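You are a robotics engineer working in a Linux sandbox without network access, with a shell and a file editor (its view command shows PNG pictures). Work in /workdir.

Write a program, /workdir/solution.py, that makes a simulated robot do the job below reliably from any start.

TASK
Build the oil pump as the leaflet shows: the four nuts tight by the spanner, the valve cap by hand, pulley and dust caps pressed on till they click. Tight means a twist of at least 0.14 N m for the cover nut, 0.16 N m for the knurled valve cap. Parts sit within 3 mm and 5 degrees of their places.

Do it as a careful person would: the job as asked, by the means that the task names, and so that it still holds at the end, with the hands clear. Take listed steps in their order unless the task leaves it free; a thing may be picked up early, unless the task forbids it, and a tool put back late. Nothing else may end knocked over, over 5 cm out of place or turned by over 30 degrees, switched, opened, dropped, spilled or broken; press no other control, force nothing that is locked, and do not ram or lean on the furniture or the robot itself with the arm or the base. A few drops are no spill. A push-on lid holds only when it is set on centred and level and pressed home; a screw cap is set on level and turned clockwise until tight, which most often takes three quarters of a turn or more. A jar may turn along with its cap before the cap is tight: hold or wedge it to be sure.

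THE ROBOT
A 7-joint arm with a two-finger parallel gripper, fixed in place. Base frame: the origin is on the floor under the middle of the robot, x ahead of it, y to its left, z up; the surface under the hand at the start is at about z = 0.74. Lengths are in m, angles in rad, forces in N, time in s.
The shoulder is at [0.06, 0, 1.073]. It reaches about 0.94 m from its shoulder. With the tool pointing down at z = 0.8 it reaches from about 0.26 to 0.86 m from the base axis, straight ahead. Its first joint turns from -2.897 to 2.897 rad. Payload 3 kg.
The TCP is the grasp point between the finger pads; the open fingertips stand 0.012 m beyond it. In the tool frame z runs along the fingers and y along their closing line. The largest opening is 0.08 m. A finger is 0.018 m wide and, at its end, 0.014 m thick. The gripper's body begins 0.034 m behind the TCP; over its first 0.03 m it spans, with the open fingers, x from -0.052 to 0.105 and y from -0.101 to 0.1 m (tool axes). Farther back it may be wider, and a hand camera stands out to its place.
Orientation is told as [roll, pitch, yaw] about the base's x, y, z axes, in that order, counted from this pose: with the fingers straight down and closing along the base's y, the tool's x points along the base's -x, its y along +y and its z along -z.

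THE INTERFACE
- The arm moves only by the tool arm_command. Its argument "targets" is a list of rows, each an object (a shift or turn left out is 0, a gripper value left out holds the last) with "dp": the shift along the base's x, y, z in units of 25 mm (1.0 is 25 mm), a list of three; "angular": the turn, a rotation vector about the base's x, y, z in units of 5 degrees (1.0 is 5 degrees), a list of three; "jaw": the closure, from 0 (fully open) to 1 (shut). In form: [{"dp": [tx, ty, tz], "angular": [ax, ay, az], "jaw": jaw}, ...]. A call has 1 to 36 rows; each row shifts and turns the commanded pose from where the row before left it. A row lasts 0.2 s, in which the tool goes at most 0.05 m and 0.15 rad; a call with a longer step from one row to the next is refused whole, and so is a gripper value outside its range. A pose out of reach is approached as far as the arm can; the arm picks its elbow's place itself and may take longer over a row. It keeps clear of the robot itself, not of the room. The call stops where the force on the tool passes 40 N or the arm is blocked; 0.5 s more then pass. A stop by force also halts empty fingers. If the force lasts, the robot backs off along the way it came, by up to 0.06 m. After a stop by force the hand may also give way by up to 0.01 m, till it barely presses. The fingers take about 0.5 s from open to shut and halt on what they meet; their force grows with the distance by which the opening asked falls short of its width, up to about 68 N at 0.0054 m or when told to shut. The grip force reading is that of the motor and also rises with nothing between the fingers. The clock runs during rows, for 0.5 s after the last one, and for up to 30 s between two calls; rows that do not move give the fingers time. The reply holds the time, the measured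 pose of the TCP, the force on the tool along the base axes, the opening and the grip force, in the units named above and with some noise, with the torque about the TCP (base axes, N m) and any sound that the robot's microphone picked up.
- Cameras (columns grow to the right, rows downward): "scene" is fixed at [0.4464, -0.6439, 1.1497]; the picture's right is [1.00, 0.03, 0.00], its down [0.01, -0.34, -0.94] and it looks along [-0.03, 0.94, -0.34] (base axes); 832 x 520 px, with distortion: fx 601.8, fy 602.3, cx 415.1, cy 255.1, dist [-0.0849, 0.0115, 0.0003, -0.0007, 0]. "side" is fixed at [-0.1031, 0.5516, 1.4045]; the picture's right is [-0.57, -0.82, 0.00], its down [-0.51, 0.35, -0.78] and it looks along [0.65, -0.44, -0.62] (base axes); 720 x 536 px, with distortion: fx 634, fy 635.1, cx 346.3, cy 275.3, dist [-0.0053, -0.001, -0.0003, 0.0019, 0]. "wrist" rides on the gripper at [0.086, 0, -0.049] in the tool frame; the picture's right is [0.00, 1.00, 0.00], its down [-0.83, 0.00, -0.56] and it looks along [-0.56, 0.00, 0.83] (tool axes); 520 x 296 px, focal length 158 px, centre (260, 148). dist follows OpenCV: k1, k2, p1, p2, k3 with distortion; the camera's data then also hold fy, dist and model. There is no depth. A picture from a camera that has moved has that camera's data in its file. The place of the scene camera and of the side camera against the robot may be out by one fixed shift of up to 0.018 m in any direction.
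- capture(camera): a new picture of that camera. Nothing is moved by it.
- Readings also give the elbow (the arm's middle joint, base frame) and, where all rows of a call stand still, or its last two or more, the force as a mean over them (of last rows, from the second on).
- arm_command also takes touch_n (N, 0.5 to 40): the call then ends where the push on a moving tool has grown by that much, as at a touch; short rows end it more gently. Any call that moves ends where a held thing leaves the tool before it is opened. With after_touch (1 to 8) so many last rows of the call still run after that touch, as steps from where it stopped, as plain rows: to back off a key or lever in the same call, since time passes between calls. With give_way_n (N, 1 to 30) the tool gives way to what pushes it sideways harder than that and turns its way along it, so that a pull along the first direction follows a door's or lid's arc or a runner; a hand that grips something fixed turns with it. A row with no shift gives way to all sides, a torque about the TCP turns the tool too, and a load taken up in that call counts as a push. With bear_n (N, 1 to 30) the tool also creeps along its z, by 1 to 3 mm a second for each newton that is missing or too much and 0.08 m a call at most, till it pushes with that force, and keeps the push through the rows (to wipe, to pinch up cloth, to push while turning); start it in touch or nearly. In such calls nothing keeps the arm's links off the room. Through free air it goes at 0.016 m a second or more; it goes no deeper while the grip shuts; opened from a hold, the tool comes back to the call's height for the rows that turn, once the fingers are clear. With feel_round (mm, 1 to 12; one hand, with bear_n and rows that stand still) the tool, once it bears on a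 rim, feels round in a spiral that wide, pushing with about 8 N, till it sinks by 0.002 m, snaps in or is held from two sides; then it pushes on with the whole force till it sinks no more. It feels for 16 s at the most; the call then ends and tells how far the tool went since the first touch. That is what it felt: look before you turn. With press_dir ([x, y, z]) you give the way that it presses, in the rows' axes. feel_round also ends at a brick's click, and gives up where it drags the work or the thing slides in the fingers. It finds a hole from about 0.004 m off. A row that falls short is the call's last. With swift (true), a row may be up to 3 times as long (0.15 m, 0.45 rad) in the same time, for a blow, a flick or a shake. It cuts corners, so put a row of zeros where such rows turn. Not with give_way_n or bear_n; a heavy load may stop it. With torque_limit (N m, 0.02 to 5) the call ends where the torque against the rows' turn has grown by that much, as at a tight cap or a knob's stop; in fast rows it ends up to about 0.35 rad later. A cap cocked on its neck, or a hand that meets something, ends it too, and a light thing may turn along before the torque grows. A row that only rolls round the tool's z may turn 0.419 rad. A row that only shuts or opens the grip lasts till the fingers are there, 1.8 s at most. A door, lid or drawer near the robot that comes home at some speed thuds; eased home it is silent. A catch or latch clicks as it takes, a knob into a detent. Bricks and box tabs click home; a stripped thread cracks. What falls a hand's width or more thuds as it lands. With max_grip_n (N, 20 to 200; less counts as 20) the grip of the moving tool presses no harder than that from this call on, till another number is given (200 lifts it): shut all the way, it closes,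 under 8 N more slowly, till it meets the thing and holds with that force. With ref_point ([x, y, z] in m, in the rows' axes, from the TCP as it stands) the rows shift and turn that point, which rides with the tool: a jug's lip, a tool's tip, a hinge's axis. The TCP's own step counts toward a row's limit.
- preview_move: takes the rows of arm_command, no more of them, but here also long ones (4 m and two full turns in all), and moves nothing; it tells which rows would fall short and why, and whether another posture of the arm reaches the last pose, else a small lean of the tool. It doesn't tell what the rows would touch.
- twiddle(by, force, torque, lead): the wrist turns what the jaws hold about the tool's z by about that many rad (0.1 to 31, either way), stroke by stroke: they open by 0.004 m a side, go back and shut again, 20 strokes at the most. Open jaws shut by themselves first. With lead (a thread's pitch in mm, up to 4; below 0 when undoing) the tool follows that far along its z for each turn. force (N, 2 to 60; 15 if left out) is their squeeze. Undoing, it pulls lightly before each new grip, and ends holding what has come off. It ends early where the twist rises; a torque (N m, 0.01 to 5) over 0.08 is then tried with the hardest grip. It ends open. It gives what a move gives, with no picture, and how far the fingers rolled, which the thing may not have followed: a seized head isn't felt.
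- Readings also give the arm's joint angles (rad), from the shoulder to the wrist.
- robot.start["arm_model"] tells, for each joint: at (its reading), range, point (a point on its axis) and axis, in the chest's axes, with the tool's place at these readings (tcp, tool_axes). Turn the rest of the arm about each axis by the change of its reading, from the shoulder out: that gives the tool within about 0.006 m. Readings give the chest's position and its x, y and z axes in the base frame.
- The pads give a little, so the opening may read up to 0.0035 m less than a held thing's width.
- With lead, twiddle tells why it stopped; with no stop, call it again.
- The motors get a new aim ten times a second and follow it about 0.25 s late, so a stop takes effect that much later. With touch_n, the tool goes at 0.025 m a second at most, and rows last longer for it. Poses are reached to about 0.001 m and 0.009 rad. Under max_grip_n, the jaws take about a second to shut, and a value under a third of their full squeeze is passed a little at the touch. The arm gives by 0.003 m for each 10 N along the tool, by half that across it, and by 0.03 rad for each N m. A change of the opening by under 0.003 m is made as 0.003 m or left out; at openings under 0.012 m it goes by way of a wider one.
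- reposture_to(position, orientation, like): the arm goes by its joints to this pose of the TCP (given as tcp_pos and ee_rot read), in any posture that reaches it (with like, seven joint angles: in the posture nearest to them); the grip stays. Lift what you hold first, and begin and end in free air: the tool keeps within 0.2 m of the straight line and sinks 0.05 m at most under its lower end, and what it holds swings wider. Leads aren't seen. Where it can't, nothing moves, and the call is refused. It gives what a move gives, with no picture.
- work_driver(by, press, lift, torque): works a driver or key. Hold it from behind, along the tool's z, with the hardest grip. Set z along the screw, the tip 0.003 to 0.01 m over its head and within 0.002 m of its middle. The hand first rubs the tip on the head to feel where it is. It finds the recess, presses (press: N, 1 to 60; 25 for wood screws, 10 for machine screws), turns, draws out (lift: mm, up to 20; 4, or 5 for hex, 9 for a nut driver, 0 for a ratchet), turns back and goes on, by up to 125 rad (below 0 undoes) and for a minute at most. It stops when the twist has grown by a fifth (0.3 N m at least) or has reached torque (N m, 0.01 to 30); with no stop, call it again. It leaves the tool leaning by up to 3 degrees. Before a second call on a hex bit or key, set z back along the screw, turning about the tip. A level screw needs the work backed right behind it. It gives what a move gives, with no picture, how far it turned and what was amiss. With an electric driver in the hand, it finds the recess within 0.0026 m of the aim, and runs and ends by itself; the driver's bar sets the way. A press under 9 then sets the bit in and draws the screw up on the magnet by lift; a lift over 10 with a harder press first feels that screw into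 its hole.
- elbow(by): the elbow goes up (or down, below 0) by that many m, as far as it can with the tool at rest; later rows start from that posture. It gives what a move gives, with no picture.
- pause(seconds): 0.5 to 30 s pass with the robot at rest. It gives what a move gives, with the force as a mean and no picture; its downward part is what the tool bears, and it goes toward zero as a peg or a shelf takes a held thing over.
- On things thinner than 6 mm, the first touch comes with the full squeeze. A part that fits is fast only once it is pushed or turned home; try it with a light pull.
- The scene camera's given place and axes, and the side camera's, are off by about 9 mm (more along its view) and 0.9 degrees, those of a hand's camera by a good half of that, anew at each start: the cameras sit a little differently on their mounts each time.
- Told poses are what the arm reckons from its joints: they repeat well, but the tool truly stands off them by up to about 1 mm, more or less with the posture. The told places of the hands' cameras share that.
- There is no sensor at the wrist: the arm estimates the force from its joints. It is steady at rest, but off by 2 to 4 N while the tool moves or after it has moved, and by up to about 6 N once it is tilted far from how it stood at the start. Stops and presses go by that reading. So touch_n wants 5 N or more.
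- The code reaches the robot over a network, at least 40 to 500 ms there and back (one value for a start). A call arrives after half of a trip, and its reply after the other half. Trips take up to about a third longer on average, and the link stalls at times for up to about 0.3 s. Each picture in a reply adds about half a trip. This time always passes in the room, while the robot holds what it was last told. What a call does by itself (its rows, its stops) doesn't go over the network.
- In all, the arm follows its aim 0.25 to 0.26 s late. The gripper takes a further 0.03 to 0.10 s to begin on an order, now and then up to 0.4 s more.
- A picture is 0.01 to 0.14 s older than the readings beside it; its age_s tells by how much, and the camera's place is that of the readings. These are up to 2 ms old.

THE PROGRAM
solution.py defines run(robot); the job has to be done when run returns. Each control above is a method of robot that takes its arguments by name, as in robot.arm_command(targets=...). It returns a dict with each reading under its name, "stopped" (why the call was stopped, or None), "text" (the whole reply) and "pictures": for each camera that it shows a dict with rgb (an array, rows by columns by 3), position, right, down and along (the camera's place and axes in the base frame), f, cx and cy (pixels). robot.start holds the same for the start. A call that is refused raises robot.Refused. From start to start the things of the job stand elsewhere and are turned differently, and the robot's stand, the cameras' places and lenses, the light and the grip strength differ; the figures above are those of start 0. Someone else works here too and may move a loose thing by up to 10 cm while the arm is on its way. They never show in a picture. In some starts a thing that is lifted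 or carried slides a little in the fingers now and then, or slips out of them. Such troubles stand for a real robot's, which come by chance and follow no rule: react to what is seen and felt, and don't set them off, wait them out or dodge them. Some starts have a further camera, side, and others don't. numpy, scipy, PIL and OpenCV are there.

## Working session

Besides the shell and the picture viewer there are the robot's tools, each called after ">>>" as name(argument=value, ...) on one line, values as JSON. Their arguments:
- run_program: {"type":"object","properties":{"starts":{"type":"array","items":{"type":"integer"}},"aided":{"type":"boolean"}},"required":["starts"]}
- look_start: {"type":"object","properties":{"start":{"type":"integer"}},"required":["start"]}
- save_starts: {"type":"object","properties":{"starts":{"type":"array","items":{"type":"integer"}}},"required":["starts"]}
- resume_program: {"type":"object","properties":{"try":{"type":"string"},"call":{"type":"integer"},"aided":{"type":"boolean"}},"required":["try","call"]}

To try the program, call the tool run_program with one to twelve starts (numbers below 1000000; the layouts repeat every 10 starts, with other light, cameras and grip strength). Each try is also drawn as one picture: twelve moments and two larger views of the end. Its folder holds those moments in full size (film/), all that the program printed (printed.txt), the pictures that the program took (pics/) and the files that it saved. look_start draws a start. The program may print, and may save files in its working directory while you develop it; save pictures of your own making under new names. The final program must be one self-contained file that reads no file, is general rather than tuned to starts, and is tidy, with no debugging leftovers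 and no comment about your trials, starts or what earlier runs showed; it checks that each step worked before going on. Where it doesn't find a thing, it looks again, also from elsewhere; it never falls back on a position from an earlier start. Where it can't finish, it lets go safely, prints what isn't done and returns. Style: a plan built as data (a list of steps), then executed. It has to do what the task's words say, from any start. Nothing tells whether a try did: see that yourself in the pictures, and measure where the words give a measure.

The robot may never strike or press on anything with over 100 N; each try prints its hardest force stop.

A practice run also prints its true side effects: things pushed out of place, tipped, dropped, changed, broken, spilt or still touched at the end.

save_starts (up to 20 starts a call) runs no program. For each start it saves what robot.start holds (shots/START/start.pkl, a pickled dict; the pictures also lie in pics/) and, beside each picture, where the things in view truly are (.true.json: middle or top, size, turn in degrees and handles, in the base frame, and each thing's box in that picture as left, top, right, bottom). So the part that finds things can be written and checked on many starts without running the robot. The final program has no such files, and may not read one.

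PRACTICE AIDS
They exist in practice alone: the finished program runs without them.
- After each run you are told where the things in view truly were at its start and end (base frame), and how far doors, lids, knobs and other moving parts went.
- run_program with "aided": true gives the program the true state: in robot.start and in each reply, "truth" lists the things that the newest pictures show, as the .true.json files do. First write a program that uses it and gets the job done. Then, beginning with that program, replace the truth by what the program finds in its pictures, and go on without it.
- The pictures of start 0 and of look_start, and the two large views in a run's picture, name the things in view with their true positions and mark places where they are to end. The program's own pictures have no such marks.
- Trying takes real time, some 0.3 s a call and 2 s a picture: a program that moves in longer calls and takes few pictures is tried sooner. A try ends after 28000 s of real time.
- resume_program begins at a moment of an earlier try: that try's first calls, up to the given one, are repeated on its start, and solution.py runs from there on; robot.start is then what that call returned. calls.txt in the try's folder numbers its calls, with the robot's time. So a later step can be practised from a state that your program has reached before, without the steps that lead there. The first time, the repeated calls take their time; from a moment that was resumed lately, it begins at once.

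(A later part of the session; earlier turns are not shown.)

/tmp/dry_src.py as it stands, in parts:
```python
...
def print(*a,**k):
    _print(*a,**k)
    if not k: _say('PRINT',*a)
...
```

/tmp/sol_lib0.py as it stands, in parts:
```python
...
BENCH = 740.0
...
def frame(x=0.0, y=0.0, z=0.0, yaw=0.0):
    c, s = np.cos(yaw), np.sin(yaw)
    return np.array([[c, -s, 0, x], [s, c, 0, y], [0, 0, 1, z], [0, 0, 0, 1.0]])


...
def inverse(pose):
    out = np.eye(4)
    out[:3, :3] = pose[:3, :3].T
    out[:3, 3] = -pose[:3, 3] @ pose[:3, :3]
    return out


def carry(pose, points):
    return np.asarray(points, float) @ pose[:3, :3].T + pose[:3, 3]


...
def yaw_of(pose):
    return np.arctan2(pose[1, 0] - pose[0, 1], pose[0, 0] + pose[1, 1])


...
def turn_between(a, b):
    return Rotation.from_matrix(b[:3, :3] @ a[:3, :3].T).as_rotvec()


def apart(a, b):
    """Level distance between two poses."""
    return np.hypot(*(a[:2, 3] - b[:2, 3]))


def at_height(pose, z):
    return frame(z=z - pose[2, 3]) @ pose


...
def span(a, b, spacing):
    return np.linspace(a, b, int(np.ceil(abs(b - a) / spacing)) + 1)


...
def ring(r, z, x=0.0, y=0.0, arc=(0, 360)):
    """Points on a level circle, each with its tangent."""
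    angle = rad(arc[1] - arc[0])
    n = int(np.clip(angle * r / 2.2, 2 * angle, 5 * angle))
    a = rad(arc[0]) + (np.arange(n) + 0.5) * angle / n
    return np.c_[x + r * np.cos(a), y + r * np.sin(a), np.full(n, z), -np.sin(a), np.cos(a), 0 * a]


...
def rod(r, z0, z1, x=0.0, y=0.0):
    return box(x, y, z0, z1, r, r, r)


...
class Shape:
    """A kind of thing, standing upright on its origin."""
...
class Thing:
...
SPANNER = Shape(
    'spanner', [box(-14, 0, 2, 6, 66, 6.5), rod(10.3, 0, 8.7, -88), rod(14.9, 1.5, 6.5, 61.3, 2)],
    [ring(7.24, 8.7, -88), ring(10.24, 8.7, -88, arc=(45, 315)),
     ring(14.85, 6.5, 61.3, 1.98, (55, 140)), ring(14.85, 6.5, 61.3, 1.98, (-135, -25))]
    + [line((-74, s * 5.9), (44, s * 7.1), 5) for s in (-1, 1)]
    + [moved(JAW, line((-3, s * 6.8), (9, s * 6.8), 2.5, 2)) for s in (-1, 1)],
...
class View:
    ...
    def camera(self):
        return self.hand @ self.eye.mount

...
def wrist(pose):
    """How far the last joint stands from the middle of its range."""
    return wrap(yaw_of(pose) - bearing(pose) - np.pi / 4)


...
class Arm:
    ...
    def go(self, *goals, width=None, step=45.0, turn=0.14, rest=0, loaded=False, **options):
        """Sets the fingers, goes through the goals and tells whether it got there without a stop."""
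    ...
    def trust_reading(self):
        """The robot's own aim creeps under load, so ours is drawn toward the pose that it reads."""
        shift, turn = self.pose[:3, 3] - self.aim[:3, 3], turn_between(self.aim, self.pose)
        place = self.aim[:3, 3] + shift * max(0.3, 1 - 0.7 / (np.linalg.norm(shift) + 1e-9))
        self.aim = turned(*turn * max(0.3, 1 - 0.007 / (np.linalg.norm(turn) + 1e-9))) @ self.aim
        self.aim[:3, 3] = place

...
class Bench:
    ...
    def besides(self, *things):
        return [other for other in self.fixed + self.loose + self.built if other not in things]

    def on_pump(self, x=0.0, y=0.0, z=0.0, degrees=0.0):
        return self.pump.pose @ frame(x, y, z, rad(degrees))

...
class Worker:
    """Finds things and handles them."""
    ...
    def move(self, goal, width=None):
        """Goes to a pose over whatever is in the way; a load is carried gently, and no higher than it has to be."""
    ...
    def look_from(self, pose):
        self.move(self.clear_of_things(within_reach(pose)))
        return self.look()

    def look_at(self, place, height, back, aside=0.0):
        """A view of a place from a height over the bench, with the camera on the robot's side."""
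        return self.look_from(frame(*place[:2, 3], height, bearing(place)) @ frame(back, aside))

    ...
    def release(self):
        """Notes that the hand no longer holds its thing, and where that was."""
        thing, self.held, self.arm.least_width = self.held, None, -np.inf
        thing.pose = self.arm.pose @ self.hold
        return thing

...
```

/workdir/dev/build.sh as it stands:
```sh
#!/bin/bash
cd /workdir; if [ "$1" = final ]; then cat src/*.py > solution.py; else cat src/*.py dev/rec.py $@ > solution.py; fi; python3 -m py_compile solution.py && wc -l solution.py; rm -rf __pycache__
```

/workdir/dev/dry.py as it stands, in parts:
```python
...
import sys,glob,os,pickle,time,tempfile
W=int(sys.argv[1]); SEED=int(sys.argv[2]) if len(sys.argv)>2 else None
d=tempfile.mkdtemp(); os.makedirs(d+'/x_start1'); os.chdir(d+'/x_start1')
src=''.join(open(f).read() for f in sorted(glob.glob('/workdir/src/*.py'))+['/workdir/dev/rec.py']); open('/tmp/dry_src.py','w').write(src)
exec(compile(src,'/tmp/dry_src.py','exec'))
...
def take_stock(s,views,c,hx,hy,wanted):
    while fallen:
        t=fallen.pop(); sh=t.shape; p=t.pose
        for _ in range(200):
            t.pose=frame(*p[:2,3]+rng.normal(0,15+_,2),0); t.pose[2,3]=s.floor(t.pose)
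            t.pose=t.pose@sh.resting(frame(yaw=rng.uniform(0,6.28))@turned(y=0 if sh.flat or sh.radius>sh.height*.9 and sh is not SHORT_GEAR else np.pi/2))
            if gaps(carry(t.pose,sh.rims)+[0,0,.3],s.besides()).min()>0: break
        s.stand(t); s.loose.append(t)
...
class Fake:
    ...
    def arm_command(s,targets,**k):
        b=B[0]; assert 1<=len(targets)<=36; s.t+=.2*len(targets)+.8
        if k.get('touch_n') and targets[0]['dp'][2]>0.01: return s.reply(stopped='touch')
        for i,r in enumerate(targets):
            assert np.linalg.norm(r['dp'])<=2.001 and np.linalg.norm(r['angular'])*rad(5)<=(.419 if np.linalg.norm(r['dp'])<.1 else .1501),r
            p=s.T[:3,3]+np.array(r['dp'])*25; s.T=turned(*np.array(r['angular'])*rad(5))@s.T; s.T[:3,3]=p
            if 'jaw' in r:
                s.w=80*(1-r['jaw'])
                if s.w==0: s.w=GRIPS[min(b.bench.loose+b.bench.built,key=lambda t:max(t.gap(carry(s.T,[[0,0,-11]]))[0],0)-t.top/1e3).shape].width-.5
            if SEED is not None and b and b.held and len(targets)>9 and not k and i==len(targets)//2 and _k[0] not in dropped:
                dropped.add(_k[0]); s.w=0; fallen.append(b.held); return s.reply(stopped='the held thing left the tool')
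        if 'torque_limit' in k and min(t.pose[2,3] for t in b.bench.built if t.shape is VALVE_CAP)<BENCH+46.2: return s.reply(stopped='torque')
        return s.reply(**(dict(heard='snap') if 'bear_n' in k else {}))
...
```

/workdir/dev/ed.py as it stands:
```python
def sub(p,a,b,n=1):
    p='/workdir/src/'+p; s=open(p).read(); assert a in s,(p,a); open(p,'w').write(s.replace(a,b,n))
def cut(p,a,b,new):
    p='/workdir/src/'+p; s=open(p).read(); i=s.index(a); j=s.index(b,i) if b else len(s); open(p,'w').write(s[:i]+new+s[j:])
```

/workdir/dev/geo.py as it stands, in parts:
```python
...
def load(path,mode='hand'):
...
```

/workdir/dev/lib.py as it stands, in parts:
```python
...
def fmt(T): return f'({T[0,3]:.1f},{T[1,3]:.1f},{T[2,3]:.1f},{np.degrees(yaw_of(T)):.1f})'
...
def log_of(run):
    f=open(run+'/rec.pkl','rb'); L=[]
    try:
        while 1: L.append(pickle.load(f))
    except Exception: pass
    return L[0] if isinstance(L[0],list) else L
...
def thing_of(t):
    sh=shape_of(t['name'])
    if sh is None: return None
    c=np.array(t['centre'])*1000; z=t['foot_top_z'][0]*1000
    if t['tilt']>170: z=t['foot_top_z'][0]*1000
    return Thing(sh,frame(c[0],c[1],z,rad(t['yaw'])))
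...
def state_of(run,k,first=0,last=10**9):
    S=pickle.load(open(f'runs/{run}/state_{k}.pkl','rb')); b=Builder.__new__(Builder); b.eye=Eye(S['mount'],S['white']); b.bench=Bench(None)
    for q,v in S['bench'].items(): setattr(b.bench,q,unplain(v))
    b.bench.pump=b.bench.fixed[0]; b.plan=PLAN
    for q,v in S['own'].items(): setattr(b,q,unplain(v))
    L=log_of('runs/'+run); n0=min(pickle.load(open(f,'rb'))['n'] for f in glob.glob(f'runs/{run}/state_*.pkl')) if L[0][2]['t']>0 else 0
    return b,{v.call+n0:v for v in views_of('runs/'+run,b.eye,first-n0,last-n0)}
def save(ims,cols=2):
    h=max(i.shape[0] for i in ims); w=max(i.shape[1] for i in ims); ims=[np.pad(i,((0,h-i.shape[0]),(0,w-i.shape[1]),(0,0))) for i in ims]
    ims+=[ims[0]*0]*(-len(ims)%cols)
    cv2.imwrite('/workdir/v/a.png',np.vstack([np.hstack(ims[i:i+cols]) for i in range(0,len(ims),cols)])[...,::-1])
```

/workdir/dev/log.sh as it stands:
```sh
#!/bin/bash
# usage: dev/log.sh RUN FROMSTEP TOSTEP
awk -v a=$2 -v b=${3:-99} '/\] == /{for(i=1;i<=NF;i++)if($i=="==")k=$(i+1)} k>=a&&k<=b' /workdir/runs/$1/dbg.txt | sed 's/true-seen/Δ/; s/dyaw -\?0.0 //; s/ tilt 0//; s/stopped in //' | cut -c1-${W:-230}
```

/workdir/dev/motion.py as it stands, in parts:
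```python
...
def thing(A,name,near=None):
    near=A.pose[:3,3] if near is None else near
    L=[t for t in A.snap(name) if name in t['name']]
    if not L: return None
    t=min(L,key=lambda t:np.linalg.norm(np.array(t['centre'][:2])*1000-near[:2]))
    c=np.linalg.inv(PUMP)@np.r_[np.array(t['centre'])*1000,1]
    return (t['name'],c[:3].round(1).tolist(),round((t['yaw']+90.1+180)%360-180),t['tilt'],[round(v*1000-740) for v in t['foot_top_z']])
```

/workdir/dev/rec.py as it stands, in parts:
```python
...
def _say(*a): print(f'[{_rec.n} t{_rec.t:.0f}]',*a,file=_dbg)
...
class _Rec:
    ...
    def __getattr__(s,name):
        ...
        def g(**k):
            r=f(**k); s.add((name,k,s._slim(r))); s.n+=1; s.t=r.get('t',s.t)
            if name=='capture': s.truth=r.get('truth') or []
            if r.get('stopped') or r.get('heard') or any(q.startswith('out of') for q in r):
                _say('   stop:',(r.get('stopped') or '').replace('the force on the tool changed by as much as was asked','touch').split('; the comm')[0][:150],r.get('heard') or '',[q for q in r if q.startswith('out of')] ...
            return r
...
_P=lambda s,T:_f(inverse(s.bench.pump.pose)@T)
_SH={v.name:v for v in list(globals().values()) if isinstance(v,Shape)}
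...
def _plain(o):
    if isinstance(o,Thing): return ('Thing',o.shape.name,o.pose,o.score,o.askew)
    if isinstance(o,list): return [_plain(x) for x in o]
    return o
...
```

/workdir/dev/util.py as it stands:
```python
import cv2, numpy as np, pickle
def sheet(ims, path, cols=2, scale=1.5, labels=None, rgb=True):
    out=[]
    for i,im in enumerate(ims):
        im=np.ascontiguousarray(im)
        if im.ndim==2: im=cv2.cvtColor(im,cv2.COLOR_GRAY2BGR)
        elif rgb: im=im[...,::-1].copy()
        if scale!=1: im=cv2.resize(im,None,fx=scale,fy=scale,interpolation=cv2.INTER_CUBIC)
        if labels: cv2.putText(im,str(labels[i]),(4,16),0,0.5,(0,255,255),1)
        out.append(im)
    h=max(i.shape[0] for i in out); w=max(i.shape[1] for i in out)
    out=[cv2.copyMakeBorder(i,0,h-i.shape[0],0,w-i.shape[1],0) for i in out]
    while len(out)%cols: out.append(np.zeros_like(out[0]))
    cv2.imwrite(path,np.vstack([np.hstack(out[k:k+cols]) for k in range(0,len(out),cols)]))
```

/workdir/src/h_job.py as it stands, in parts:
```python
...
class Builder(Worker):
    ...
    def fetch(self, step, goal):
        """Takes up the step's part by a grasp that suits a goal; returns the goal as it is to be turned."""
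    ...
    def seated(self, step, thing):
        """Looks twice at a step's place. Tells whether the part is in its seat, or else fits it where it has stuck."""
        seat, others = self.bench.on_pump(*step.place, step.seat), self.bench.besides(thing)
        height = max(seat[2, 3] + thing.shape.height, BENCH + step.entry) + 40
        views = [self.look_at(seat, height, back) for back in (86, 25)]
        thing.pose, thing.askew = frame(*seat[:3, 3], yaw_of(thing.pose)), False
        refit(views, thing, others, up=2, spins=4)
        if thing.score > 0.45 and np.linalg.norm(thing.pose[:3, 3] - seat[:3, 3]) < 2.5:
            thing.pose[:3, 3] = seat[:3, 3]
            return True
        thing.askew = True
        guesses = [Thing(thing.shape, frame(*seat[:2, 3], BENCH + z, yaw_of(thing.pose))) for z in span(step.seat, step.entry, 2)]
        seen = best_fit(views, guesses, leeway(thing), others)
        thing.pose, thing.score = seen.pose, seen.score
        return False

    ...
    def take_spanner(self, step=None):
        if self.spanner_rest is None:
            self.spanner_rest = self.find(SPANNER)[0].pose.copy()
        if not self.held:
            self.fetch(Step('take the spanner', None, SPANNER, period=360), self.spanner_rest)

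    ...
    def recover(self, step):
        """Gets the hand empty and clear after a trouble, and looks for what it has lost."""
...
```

```bash
cd /workdir; f(){ W=190 dev/log.sh $1 $2 $3 | grep -v "hold seen\|grasp None\|dbg take\|window\|row [0-9]*: touch\|PRINT FAILED\|^\[[0-9]* t[0-9]*\] grasp\|left its place"; }; f 047_start502 8 8;  f 047_start502 10 10; f 047_start502 20 22 | cut -c1-170
```

```text
[346 t492] == 8 set in the short gear (15, 0) cpu 38 real 359
[348 t495] visit short gear 1 (18.7,-196.9,0.0|20.3) 0.93 Δ [-0.2, -0.3, 0.0] dyaw -0.2
[356 t506] took (18.7,-196.8,0.0|20.2) 1.08 Δ [-0.3, -0.2, 0.0] dyaw -0.1 hand (19.5,-196.7,63.5|170.1) hold (-0.1,0.0,-47.2|-150.0) w11.1
[358 t511] INJECTED drop of short gear row 10 of 18 None
[358 t511] PRINT set in the short gear: the part has slipped out of the fingers
[359 t512]    stop:  thud, thud  z168.8 [2.0, 0.4, -1.2] w0.0
[377 t529] searched (15.7,-26.9,97.1|14.4|-0.2,-0.0) missing [] last ('short gear', '(19.0,3.8,101.3|-84.9|6.7,90.2)', np.float64(0.51)) cpu 44
[383 t541] visit short gear 3 (20.5,1.1,105.1|-61.7|44.5,81.3) 0.57 Δ [-502.1, 91.6, -825.0] dyaw 0.8 tilt 49
[390 t555] took (20.6,0.8,106.5|-60.0|47.1,80.5) 0.44 Δ [-501.9, 91.7, -826.2] dyaw -0.9 tilt 49 hand (19.9,-41.1,107.8|90.4|-2.1,-43.3) hold (-0.1,0.0,-47.2|-150.0) w17.9
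[390 t555] PRINT set in the short gear: the fingers did not close well on the short gear
[399 t570] visit short gear 3 (20.3,0.2,107.5|-59.7|46.5,82.4) 0.58 Δ [-501.3, 91.9, -826.6] dyaw -1.2 tilt 49
[406 t583] took (20.7,-0.0,108.9|-60.9|46.6,83.4) 0.31 Δ [-501.1, 91.9, -827.7] tilt 49 hand (20.4,-42.3,108.7|89.7|0.2,-45.6) hold (-0.1,0.0,-47.2|-150.0) w17.9
[406 t583] PRINT set in the short gear: the fingers did not close well on the short gear
[406 t583] FAILED 8 set in the short gear
[478 t709] == 10 set on the cover (0, 0) cpu 60 real 489
[480 t712] visit cover 1 (-262.9,68.4,14.0|0.7) 1.08 Δ [0.2, 0.5, -0.5] dyaw 0.4
[487 t723] took (-263.1,68.6,14.0|0.7) 0.90 Δ [-0.0, 0.3, -0.5] dyaw 0.4 hand (-262.9,68.8,43.9|-179.3|0.3,-0.1) hold (0.4,0.0,-13.9|-180.0) w57.7
[489 t727] INJECTED drop of cover row 8 of 20 None
[489 t727] PRINT set on the cover: the part has slipped out of the fingers
[508 t745] searched (-131.5,34.3,83.8|0.2) missing [] last ('short gear', '(15.1,-61.5,68.9|0.2|0.3,47.3)', np.float64(0.99)) cpu 76
[514 t767] visit cover 3 (-147.8,41.0,27.2|-1.1|-28.0,-0.1) 1.00 Δ [-0.2, 0.7, 0.6] dyaw 0.1 tilt 28
[519 t776] took (-147.8,41.1,27.1|-1.1|-28.0,-0.1) 0.98 Δ [-0.3, 0.7, 0.6] dyaw 0.2 tilt 28 hand (-190.6,19.4,52.9|-179.6|0.1,9.8) hold (0.4,0.0,-13.9|-180.0) w12.0
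[519 t776] PRINT set on the cover: the fingers met something on their way to the cover
[544 t800] searched (-147.7,46.0,36.4|90.1) missing [] last ('short gear', '(42.1,-39.8,40.0|-89.9|-0.3,91.0)', np.float64(0.91)) cpu 92
[544 t800] visit cover 0 (-148.8,41.7,28.6|-0.6|-28.7,0.9) 0.36 Δ [7.0, 1.8, -2.8] dyaw 8.7 tilt 22
[550 t821] visit cover 3 (-149.9,49.6,24.4|7.9|-21.9,0.0) 1.03 Δ [0.2, -0.0, 0.8] dyaw 0.2 tilt 22
[555 t830] took (-149.8,49.7,24.5|7.9|-22.0,-0.1) 1.00 Δ [0.2, -0.0, 0.8] dyaw 0.2 tilt 22 hand (-190.8,20.6,55.6|180.0|0.3,0.2) hold (0.4,0.0,-13.9|-180.0) w15.0
[555 t830] PRINT set on the cover: the fingers met something on their way to the cover
[555 t830] FAILED 10 set on the cover
[717 t1079] == 20 put the spanner back (0, 0) cpu 114 real 763
[719 t1082] INJECTED drop of spanner row 5 of 22 None
[719 t1082] PRINT put the spanner back: the part has slipped out of the fingers
[738 t1100] searched (108.6,32.2,72.0|153.5) missing [] last ('short gear', '(82.1,-41.7,36.5|-89.1|1.1,95.9)', np.float64(0.95)) cpu 121
[740 t1109] visit spanner 1 (90.5,33.2,10.0|123.5) 0.98 
[749 t1123] visit short gear 3 (82.9,-41.2,33.2|-71.0|31.0,90.2) 0.69 Δ [-459.8, 154.2, -752.0] dyaw 10.1 tilt 49
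[754 t1132] took (89.6,33.6,10.0|123.2) 0.93  hand (93.3,31.0,28.7|79.6|0.1,19.8) hold (0.1,0.0,-10.1|0.0) w36.0
[754 t1132] PRINT put the spanner back: the fingers did not close well on the spanner
[757 t1136] visit spanner 1 (92.4,30.8,10.0|117.3) 0.99 
[766 t1150] visit short gear 3 (83.6,-40.7,28.2|-60.1|47.3,82.5) 0.68 Δ [-460.4, 154.9, -747.1] dyaw -0.8 tilt 49
[770 t1157]    stop: row 1: the force on the tool passed its limit at 40 N (the readings are from after the stop)   z28.9 [-0.3, -1.5, -1.6] w10.0
[771 t1158] took (91.4,32.0,10.0|117.1) 0.89  hand (89.4,28.0,45.0|80.6|0.4,20.1) hold (8.0,3.9,-14.1|37.2|-12.1,-15.9) w10.0
[776 t1168] put down (41.6,-150.6,0.0|132.2) hand (45.6,-153.1,32.5|95.0|-0.1,19.9)
[796 t1187] searched (41.6,-150.6,4.4|90.1) missing [] last ('spanner', '(17.7,-70.3,10.0|-2.2)', np.float64(0.6)) cpu 147
[796 t1187] visit spanner 0 (41.3,-150.8,0.0|131.5) 0.00 
[816 t1227] searched (17.7,-70.3,14.4|90.1) missing [] last ('spanner', '(88.6,29.3,10.0|121.8)', np.float64(0.87)) cpu 148
[816 t1227] visit spanner 0 (16.5,-66.7,10.0|-1.4) 0.53 
[818 t1231] visit spanner 1 (90.3,28.5,10.0|121.7) 1.01 
[824 t1241]    stop: row 1: the force on the tool passed its limit at 40 N (the readings are from after the stop)   z28.7 [-1.5, 0.2, 4.6] w0.0
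[825 t1242] took (88.8,29.9,10.0|121.5) 0.88  hand (92.5,26.1,26.1|80.1|0.2,19.9) hold (8.0,3.9,-14.1|37.2|-12.1,-15.9) w34.1
[825 t1242] PRINT put the spanner back: the fingers did not close well on the spanner
[825 t1242] FAILED 20 put the spanner back
[826 t1243] == 21 set in the piston (81.7, 0) cpu 150 real 885
[828 t1246] visit piston 1 (32.7,169.4,0.0|0.0) 1.14 Δ [0.5, 1.2, 0.0]
[835 t1255] took (31.9,170.0,0.0|0.0) 0.97 Δ [-0.1, 0.5, 0.0] hand (32.7,169.5,36.6|134.9|0.3,0.2) hold (0.1,0.0,-21.0|-135.0) w10.4
[837 t1258] INJECTED drop of piston row 2 of 16 None
[837 t1258] PRINT set in the piston: the part has slipped out of the fingers
[856 t1277] searched (49.8,110.3,48.7|5.4|-0.2,0.4) missing [] last ('piston', '(-64.8,30.1,41.0|-66.2|0.9,17.9)', np.float64(0.78)) cpu 167
[880 t1318] searched (-64.0,27.8,48.7|90.1) missing [] last ('piston', '(37.3,125.1,0.0|0.0)', np.float64(0.59)) cpu 172
[880 t1318] visit piston 0 (-65.0,27.5,40.4|-65.5|-5.4,18.6) 0.01 Δ [100.3, -100.9, -42.0] tilt 90
[882 t1326] visit piston 1 (37.9,124.1,0.0|0.0) 0.61 Δ [1.9, 0.4, -2.0] tilt 90
[905 t1348] searched (37.9,124.1,8.0|90.1) missing [] last ('piston', '(-97.5,249.9,21.7|-16.2|-2.1,54.5)', np.float64(0.62)) cpu 176
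[905 t1348] visit piston 0 (37.9,123.9,0.0|0.0) 0.55 Δ [2.1, 0.3, -2.0] tilt 90
[905 t1348] took (37.9,123.9,0.0|0.0) 0.55 Δ [2.1, 0.3, -2.0] tilt 90 hand (122.8,93.9,124.7|90.0) hold (0.1,0.0,-21.0|-135.0) w17.9
[905 t1348] PRINT set in the piston: things have been moved
[912 t1360] visit piston 3 (-96.7,249.4,22.8|-14.3|-4.5,54.9) 0.50 Δ [-122.5, -127.6, -21.3] tilt 90
[919 t1372] took (-96.9,249.1,22.7|-13.7|-5.4,54.4) 0.44 Δ [-122.4, -127.8, -21.3] tilt 90 hand (-89.9,237.6,37.1|91.2|-0.3,-19.0) hold (0.1,0.0,-21.0|-135.0) w24.1
[919 t1372] PRINT set in the piston: the fingers did not close well on the piston
[919 t1372] FAILED 21 set in the piston
[920 t1373] == 22 set in the spring (81.7, 0) cpu 177 real 990
[922 t1377] visit spring 1 (134.2,-177.5,0.0|0.0) 1.23 Δ [-0.4, 0.3, -0.5]
[932 t1391] took (133.9,-177.6,0.0|0.0) 0.98 Δ [-0.3, -0.1, -0.5] hand (133.6,-177.4,42.5|150.0|0.1,-0.4) hold (-0.8,0.0,-26.8|-150.0) w11.1
[934 t1395] INJECTED drop of spring row 6 of 15 None
[934 t1395] PRINT set in the spring: the part has slipped out of the fingers
[953 t1413] searched (98.1,-53.3,46.3|0.0|-0.2,0.2) missing [] last ('spring', '(108.3,-87.2,0.0|0.0)', np.float64(1.0)) cpu 178
[955 t1415] visit spring 1 (108.6,-88.2,0.0|0.0) 1.17 Δ [0.2, 0.8, -0.5]
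[965 t1429] took (108.5,-87.2,0.0|0.0) 1.00 Δ [-0.7, 0.7, -0.5] hand (108.6,-88.0,42.7|120.0|0.3,0.2) hold (0.3,0.0,-27.0|-120.0) w10.9
[969 t1436] lowered True (81.7,-0.4,40.6|30.4) [0.  0.3 0.9]
[975 t1443] seated False (81.6,-0.9,37.5|30.4|2.4,0.8) 0.35 Δ [0.2, 0.3, -18.0]
[975 t1443] PRINT set in the spring: the spring is not in its place
[980 t1448] seated False (81.6,-1.0,38.9|30.4|2.6,1.6) 0.42 Δ [0.3, 0.4, -19.4]
[998 t1466] searched (81.6,-0.9,37.5|30.4|2.4,0.8) missing [('spring', [([82.0, -1.0, 31.0], 0)])] last ('piston', '(-96.9,249.1,22.7|-13.7|-5.4,54.4)', np.float64(0.44))
[1046 t1523] searched (15.0,-10.0,0.0|0.0) missing [('spring', [([82.0, -1.0, 31.0], 0)])] last ('piston', '(-96.9,249.1,22.7|-13.7|-5.4,54.4)', np.float64(0.44)) cpu 199
[1046 t1523] PRINT set in the spring: no spring is to be seen
[1046 t1523] FAILED 22 set in the spring
```

```bash
cd /workdir; cat > dev/t28.py <<'E'
from lib import *
b,V=state_of('047_start48',8,0,415); B=b.bench; I=inverse(B.pump.pose)
old=[v for c,v in V.items() if c<69]; new=[v for c,v in V.items() if c>=368]
def diff(a,v,z=0):
    H=lambda w:w.lens@(inverse(w.camera)@frame(z=BENCH+z))[:3,[0,1,3]]
    W=H(a)@np.linalg.inv(H(v)); size=v.rgb.shape[1::-1]
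    r=cv2.warpPerspective(a.rgb,W,size,flags=cv2.INTER_LINEAR|cv2.WARP_INVERSE_MAP); c=cv2.warpPerspective(a.clear,W,size,flags=cv2.INTER_NEAREST|cv2.WARP_INVERSE_MAP)
    d=np.linalg.norm(np.log(cv2.GaussianBlur(r,(0,0),.8)+.02)-np.log(cv2.GaussianBlur(v.rgb,(0,0),.8)+.02),axis=-1)*c*v.clear
    return d
ims=[]
for v in new:
    a=min(old,key=lambda a:np.linalg.norm(a.camera[:3,3]-v.camera[:3,3])); print(v.call,fmt(I@v.camera),(a.camera[:3,3]-v.camera[:3,3]).round(1),np.degrees(turn_between(a.camera,v.camera)).round(1))
    if abs((I@v.camera)[0,3]+50)<100 and (I@v.camera)[1,3]>-130: ims+=[v.picture,np.dstack([np.clip(diff(a,v)*200,0,255).astype(np.uint8)]*3)]
save(ims,2)
E
python3 dev/t28.py
```

```text
369 (-262.3,11.2,181.6,-179.2) [1.4 1.7 0.4] [ 0.3 -0.1 -0.1]
371 (-181.9,76.0,181.6,-179.0) [0.9 0.2 0.6] [ 0.2 -0.  -0. ]
373 (-52.0,83.5,182.4,-178.7) [ 1.1 -0.  -1.3] [-0.3  0.1  0.5]
375 (84.2,83.9,181.8,-178.7) [-0.2 -0.4  0.2] [0.2 0.1 0.3]
377 (220.9,84.0,182.2,-178.7) [-1.1 -0.8 -0.5] [0.  0.2 0.2]
379 (356.0,83.6,181.7,-178.7) [-0.4 -1.4  0.1] [0.1 0.1 0.2]
381 (357.1,-15.0,181.7,-178.2) [-2.6 -1.4 -0. ] [-0.1  0.2  0.7]
383 (220.2,-15.5,182.5,-179.1) [-0.5 -0.6 -0.4] [-0.1  0.1  0.4]
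385 (84.8,-15.9,181.8,-179.1) [-0.6 -0.4  0. ] [-0.2 -0.   0.4]
387 (-51.3,-15.4,182.1,-179.1) [-0.6 -0.6 -0.3] [-0.1  0.1  0.4]
389 (-187.8,-16.0,181.6,-178.8) [1.2 0.9 0.6] [-0.1 -0.1  0.4]
391 (-309.4,-30.1,182.7,-178.9) [ 1.6  0.7 -0.7] [-0.  -0.2  0.3]
393 (-322.8,-116.2,182.1,-178.8) [ 0.9  2.2 -0.3] [-0.1 -0.1  0.5]
395 (-186.5,-115.8,181.7,-178.4) [0.2 0.9 0.7] [0.1 0.  0.5]
397 (-52.1,-115.7,182.3,-179.2) [ 0.5 -0.   0.1] [-0.1 -0.   0.1]
399 (84.7,-116.1,182.2,-179.5) [-0.6  0.1 -0.1] [-0.1 -0.   0. ]
401 (220.3,-115.6,182.4,-179.5) [-0.8 -0.7 -0.6] [-0.1 -0.   0. ]
403 (356.3,-116.6,181.7,-179.0) [-1.  -0.8  0.8] [ 0.3 -0.3  0.3]
405 (356.6,-216.0,181.6,-179.3) [-2.3 -0.6  0.7] [ 0.1 -0.2  0.3]
407 (220.4,-216.5,181.2,-179.3) [-1.3  0.6  0.7] [ 0.2 -0.2  0.2]
409 (84.0,-216.0,182.2,-178.6) [-1.1  0.5  0.2] [-0.   0.4  0.3]
411 (-51.6,-215.1,182.1,-178.6) [-1.   0.6 -0.6] [-0.   0.4  0.3]
413 (-187.6,-215.5,181.7,-178.6) [0.2 1.2 0.5] [-0.   0.4  0.2]
415 (-323.0,-216.3,181.6,-179.4) [0.  1.8 0.4] [ 0.2 -0.2  0.2]
```

View /workdir/v/a.png

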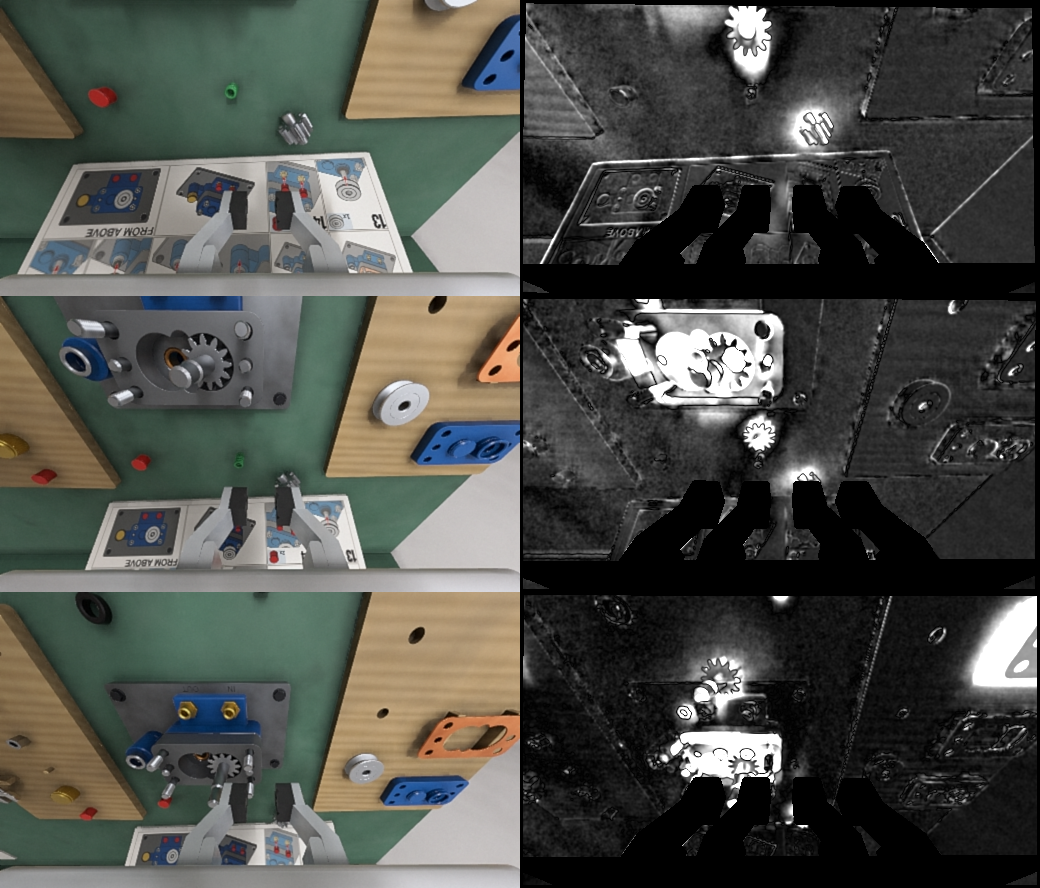

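```bash
cd /workdir; cp -r src dev/old/src_047; cat > dev/collect.py <<'E'

# ---- dev: collects pictures of parts dropped on purpose
_rng=np.random.default_rng(_START); _K=[2,6,7,9,11,11,2,8,11,4][_START%10]; _area=[]; _first={}
_sv=Worker.survey
def survey(s,centre,hx,hy,spacing=140):
    if hx<400 or _area: return _sv(s,centre,hx,hy,spacing)
    cols=span(spacing/2-hx,hx-spacing/2,spacing); out=[]
    for k,y in enumerate(span(hy-40,100-hy,100)):
        for x in cols[::(-1)**k]:
            out.append(s.look_from(at_height(centre,BENCH+137)@frame(x,y,0,np.pi/2))); _area.append((_rec.n,s.arm.pose))
    return out
Worker.survey=survey
def _again(b,pose):
    b.move(pose)
    if np.linalg.norm(b.arm.pose[:3,3]-pose[:3,3])>.8: b.arm.trust_reading(); b.arm.go(frame(z=6)@pose,pose,rest=1)
    b.look(); return _rec.n
def _snap(b): return _plain([Thing(t.shape,t.pose.copy(),t.score,t.askew) for t in b.bench.besides()])
def _mine(sh): return [u for u in _rec.truth if sh.name.split()[0] in u['name'] and sh.name.split()[-1] in u['name']]
_c2=carry_out; _cases=[]
def carry_out(b,step):
    k=_k[0]
    if k<_K:
        ok=_c2(b,step)
        if k==0: _first['snap']=_snap(b)
        return True
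    _k[0]+=1
    if not step.shape: return True
    _say('==',k,step.name)
    try:
        refs=[]
        for x,y in ((-60,45),(70,45),(70,-60),(-60,-60)):
            b.look_from(b.bench.on_pump(x,y+86,137,90)); refs.append((_rec.n,b.arm.pose))
        snap=_snap(b)
        if step.shape is SPANNER:
            b.take_spanner(); goal=b.bench.on_pump(0,0,100,180 if abs(wrist(b.bench.on_pump(0,0,100,180)))<2.3 else 90)@frame(40,60)
        else:
            g=b.bench.on_pump(*step.place,step.release); g=b.fetch(step,g); goal=frame(z=12+step.entry-step.release)@g@inverse(b.hold)
        real=b.arm.robot
        class R:
            Refused=real.Refused
            def arm_command(q,targets,**kk):
                i=int(_rng.integers(1,len(targets))); rows=[dict(r) for r in targets[:i+1]]; rows[i-1]['jaw']=max(0,1-(b.arm.width+8)/80)
                r=real.arm_command(targets=rows,**kk); r=real.arm_command(targets=[{'jaw':0.6}]); r['gripper_width']=0.0; r['stopped']='the held thing left the tool'; return r
        b.arm.robot=R()
        try: b.move(goal)
        except Trouble: pass
        finally: b.arm.robot=real
        t=b.release(); place=t.pose.copy(); b.arm.go(at_height(b.arm.aim,max(b.arm.height+25,BENCH+140)))
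        pairs=[(n,_again(b,p),0) for n,p in refs]
        def where():
            L=[u for u in _mine(t.shape) if all(np.linalg.norm(np.array(u['centre'])*1000-o.middle)>6 for o in b.bench.besides() if o.shape is t.shape)]
            return L[0] if L else None
        u=where(); c=np.array(u['centre'])*1000 if u else place[:3,3]
        for n,p in sorted(_area,key=lambda a:np.linalg.norm(carry(a[1],[-50,0,0])[:2]-c[:2]))[:4]: pairs.append((n,_again(b,p),1))
        u=where(); close=[]; top=None
        if u: c=np.array(u['centre'])*1000; top=u['foot_top_z'][1]*1000
        else:
            old=list(b.bench.loose); b.bench.take_stock(_views[-8:],frame(*c[:2],BENCH,yaw_of(b.bench.pump.pose)),130,130,[t.shape])
            new=[o for o in b.bench.loose if o not in old]; b.bench.loose=old
            if new: c=new[0].middle; top=new[0].top
        now=_snap(b)
        if top and c[2]>700:
            r=max(t.shape.radius,t.shape.height/2) if not u else np.hypot(*u['size'][:2])*500
            b.bench.fixed.append(Thing(_SH['blob'],frame(*c[:2],top-20)) if r<30 else Thing(_SH['big blob'],frame(*c[:2],top-20)))
            for spot in ((50,45),(50,-45),(70,0),(95,0)):
                b.look_at(frame(*c),top+max(45,2*t.shape.radius-50),*spot); close.append(_rec.n)
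            u=where() or u
            if u and t.shape is not SPANNER: b.bench.fixed.append(Thing(t.shape,frame(*np.array(u['centre'])*1000)@frame(z=-t.shape.height/2)))
        _cases.append(dict(k=k,shape=t.shape.name,place=place,snap=snap,now=now,pairs=pairs,close=close,truth=u,guess=c))
        _pk.dump(dict(cases=_cases,first=_first['snap'],mount=b.eye.mount,white=b.eye.white),open('cases.pkl','wb'))
        _say('case',t.shape.name,_P(b,place),carry(inverse(b.bench.pump.pose),c).round(),u and u['tilt'])
    except Trouble as e:
        _say('skipped',e)
        if b.held:
            try: b.recover(step)
            except Trouble: pass
    return True
_views=[]; _lk=Worker.look
def look(s):
    v=_lk(s); _views.append(v); del _views[:-8]; return v
Worker.look=look
_SH['blob']=Shape('blob',[rod(14,0,20)],[ring(14,20)],[('grey',ring(5,20))]); _SH['big blob']=Shape('big blob',[rod(45,0,20)],[ring(45,20)],[('grey',ring(5,20))])
_ps=print
def print(*a,**k): _say('PRINT',*a)
E
python3 - <<'E'
import sys; sys.path.insert(0,'/workdir/dev')
from ed import *
sub('h_job.py','''        if thing.score > 0.45 and np.linalg.norm(thing.pose[:3, 3] - seat[:3, 3]) < 2.5:''','''        if thing.score > 0.45 and apart(thing.pose, seat) < 2.5 and thing.pose[2, 3] < seat[2, 3] + 3:''')
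E
python3 - <<'E'
import json,glob
for t in json.load(open(glob.glob('/workdir/shots/16/pics/*scene.true.json')[0])):
    print(t) if isinstance(t,dict) and ('seal' in t['name'] or 'cover' in t['name'] and 'nut' not in t['name']) else None
E
sed -e "s#\['/workdir/dev/rec.py'\]#['/workdir/dev/rec.py']+sys.argv[3:]#" -i dev/dry.py; dev/build.sh dev/collect.py
```

```text
1878 solution.py
```

```bash
cd /workdir; sed -i "s/SEED=int(sys.argv\[2\]) if len(sys.argv)>2 else None/SEED=int(sys.argv[2]) if len(sys.argv)>2 and sys.argv[2]!='-' else None/" dev/dry.py; timeout 300 python3 dev/dry.py 10 - /workdir/dev/collect.py 2>&1 | tail; tail -8 /tmp/dry_dbg.txt | cut -c1-200; python3 - <<'E'
import sys; sys.path.insert(0,'/workdir/dev')
from lib import *
L=log_of('runs/047_start48'); print([u for u in L[121][2]['truth'] if 'short' in u['name']])
E
```

```text
  File "/tmp/dry_src.py", line 1878, in print
    def print(*a,**k): _say('PRINT',*a)
                       ~~~~^^^^^^^^^^^^
  File "/tmp/dry_src.py", line 1681, in _say
    def _say(*a): print(f'[{_rec.n} t{_rec.t:.0f}]',*a,file=_dbg)
                  ~~~~~^^^^^^^^^^^^^^^^^^^^^^^^^^^^^^^^^^^^^^^^^^
  File "/tmp/dry_src.py", line 1878, in print
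    def print(*a,**k): _say('PRINT',*a)
                       ~~~~^^^^^^^^^^^^
RecursionError: maximum recursion depth exceeded
[484 t590] visit dowel 3 (172.5,-85.0,4.6|-120.1|-0.0,90.0) 1.00 
[484 t590] grasp None
[491 t599] took (172.5,-85.0,4.6|-120.1|-0.0,90.0) 1.00  hand (162.0,-103.2,30.1|64.9) hold (20.9,-1.8,-9.5|175.0|0.0,90.0) w7.5
[493 t600] hold seen [0.0, 0.0, 0.0] [0.0, 0.0, 0.0] 0.10  w7.5 
[496 t605] put down (172.5,-85.0,4.6|-120.1|-0.0,90.0) hand (162.0,-103.2,28.7|64.9)
[496 t605] PRINT set in a dowel: there is no good hold on the dowel
[496 t605] PRINT not done: set in a dowel
[497 t607] end real 46 MB 125
[{'name': 'short-shaft gear', 'centre': [0.293, 0.701, 0.757], 'size': [0.035, 0.035, 0.046], 'yaw': -10.0, 'tilt': 90, 'foot_top_z': [0.733, 0.781]}]
```

```bash
cd /workdir; sed -i '$d' dev/collect.py; sed -i "s/^_ps=print$//" dev/collect.py;  timeout 300 python3 dev/dry.py 10 - /workdir/dev/collect.py 2>&1 | tail -5; tail -8 /tmp/dry_dbg.txt | cut -c1-200; dev/build.sh dev/collect.py
```

```text
    assert np.linalg.norm(r['dp'])<=2.001 and np.linalg.norm(r['angular'])*rad(5)<=(.419 if np.linalg.norm(r['dp'])<.1 else .1501),r
                          ~^^^^^^
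KeyError: 'dp'

world 10 time 148 calls 108 cpu 1
  File "/tmp/dry_src.py", line 1698, in g
    r=f(**k); s.add((name,k,s._slim(r))); s.n+=1; s.t=r.get('t',s.t)
  File "/workdir/dev/dry.py", line 39, in arm_command
    assert np.linalg.norm(r['dp'])<=2.001 and np.linalg.norm(r['angular'])*rad(5)<=(.419 if np.linalg.norm(r['dp'])<.1 else .1501),r
                          ~^^^^^^
KeyError: 'dp'

[108 t147] end real 1 MB 108
1877 solution.py
```

```bash
cd /workdir; sed -i "s/targets=\[{'jaw':0.6}\]/targets=[{'jaw':0.6,'dp':[0,0,0],'angular':[0,0,0]}]/" dev/collect.py;  timeout 300 python3 dev/dry.py 10 - /workdir/dev/collect.py 2>&1 | tail -5; tail -8 /tmp/dry_dbg.txt | cut -c1-200; dev/build.sh dev/collect.py
```

```text
the pump is built
world 10 time 660 calls 569 cpu 2
[540 t627] case dust cap (78.0,55.4,82.0|-22.5) [78. 55. 82.] None
[540 t627] == 27 press on a dust cap
[550 t637] visit dust cap 1 (275.6,127.7,14.0|-0.0) 1.00 
[550 t637] grasp (275.6,127.7,28.5|120.0) -> (-22.0,-50.2,43.5|90.0)
[557 t646] took (275.6,127.7,14.0|-0.0) 1.00  hand (275.6,127.7,44.5|120.0) hold (0.0,0.0,-14.5|-120.0) w17.5
[568 t659] case dust cap (44.1,-10.7,96.0|-23.3) [ 44. -11.  96.] None
[568 t659] PRINT the pump is built
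[569 t660] end real 2 MB 108
1877 solution.py
```

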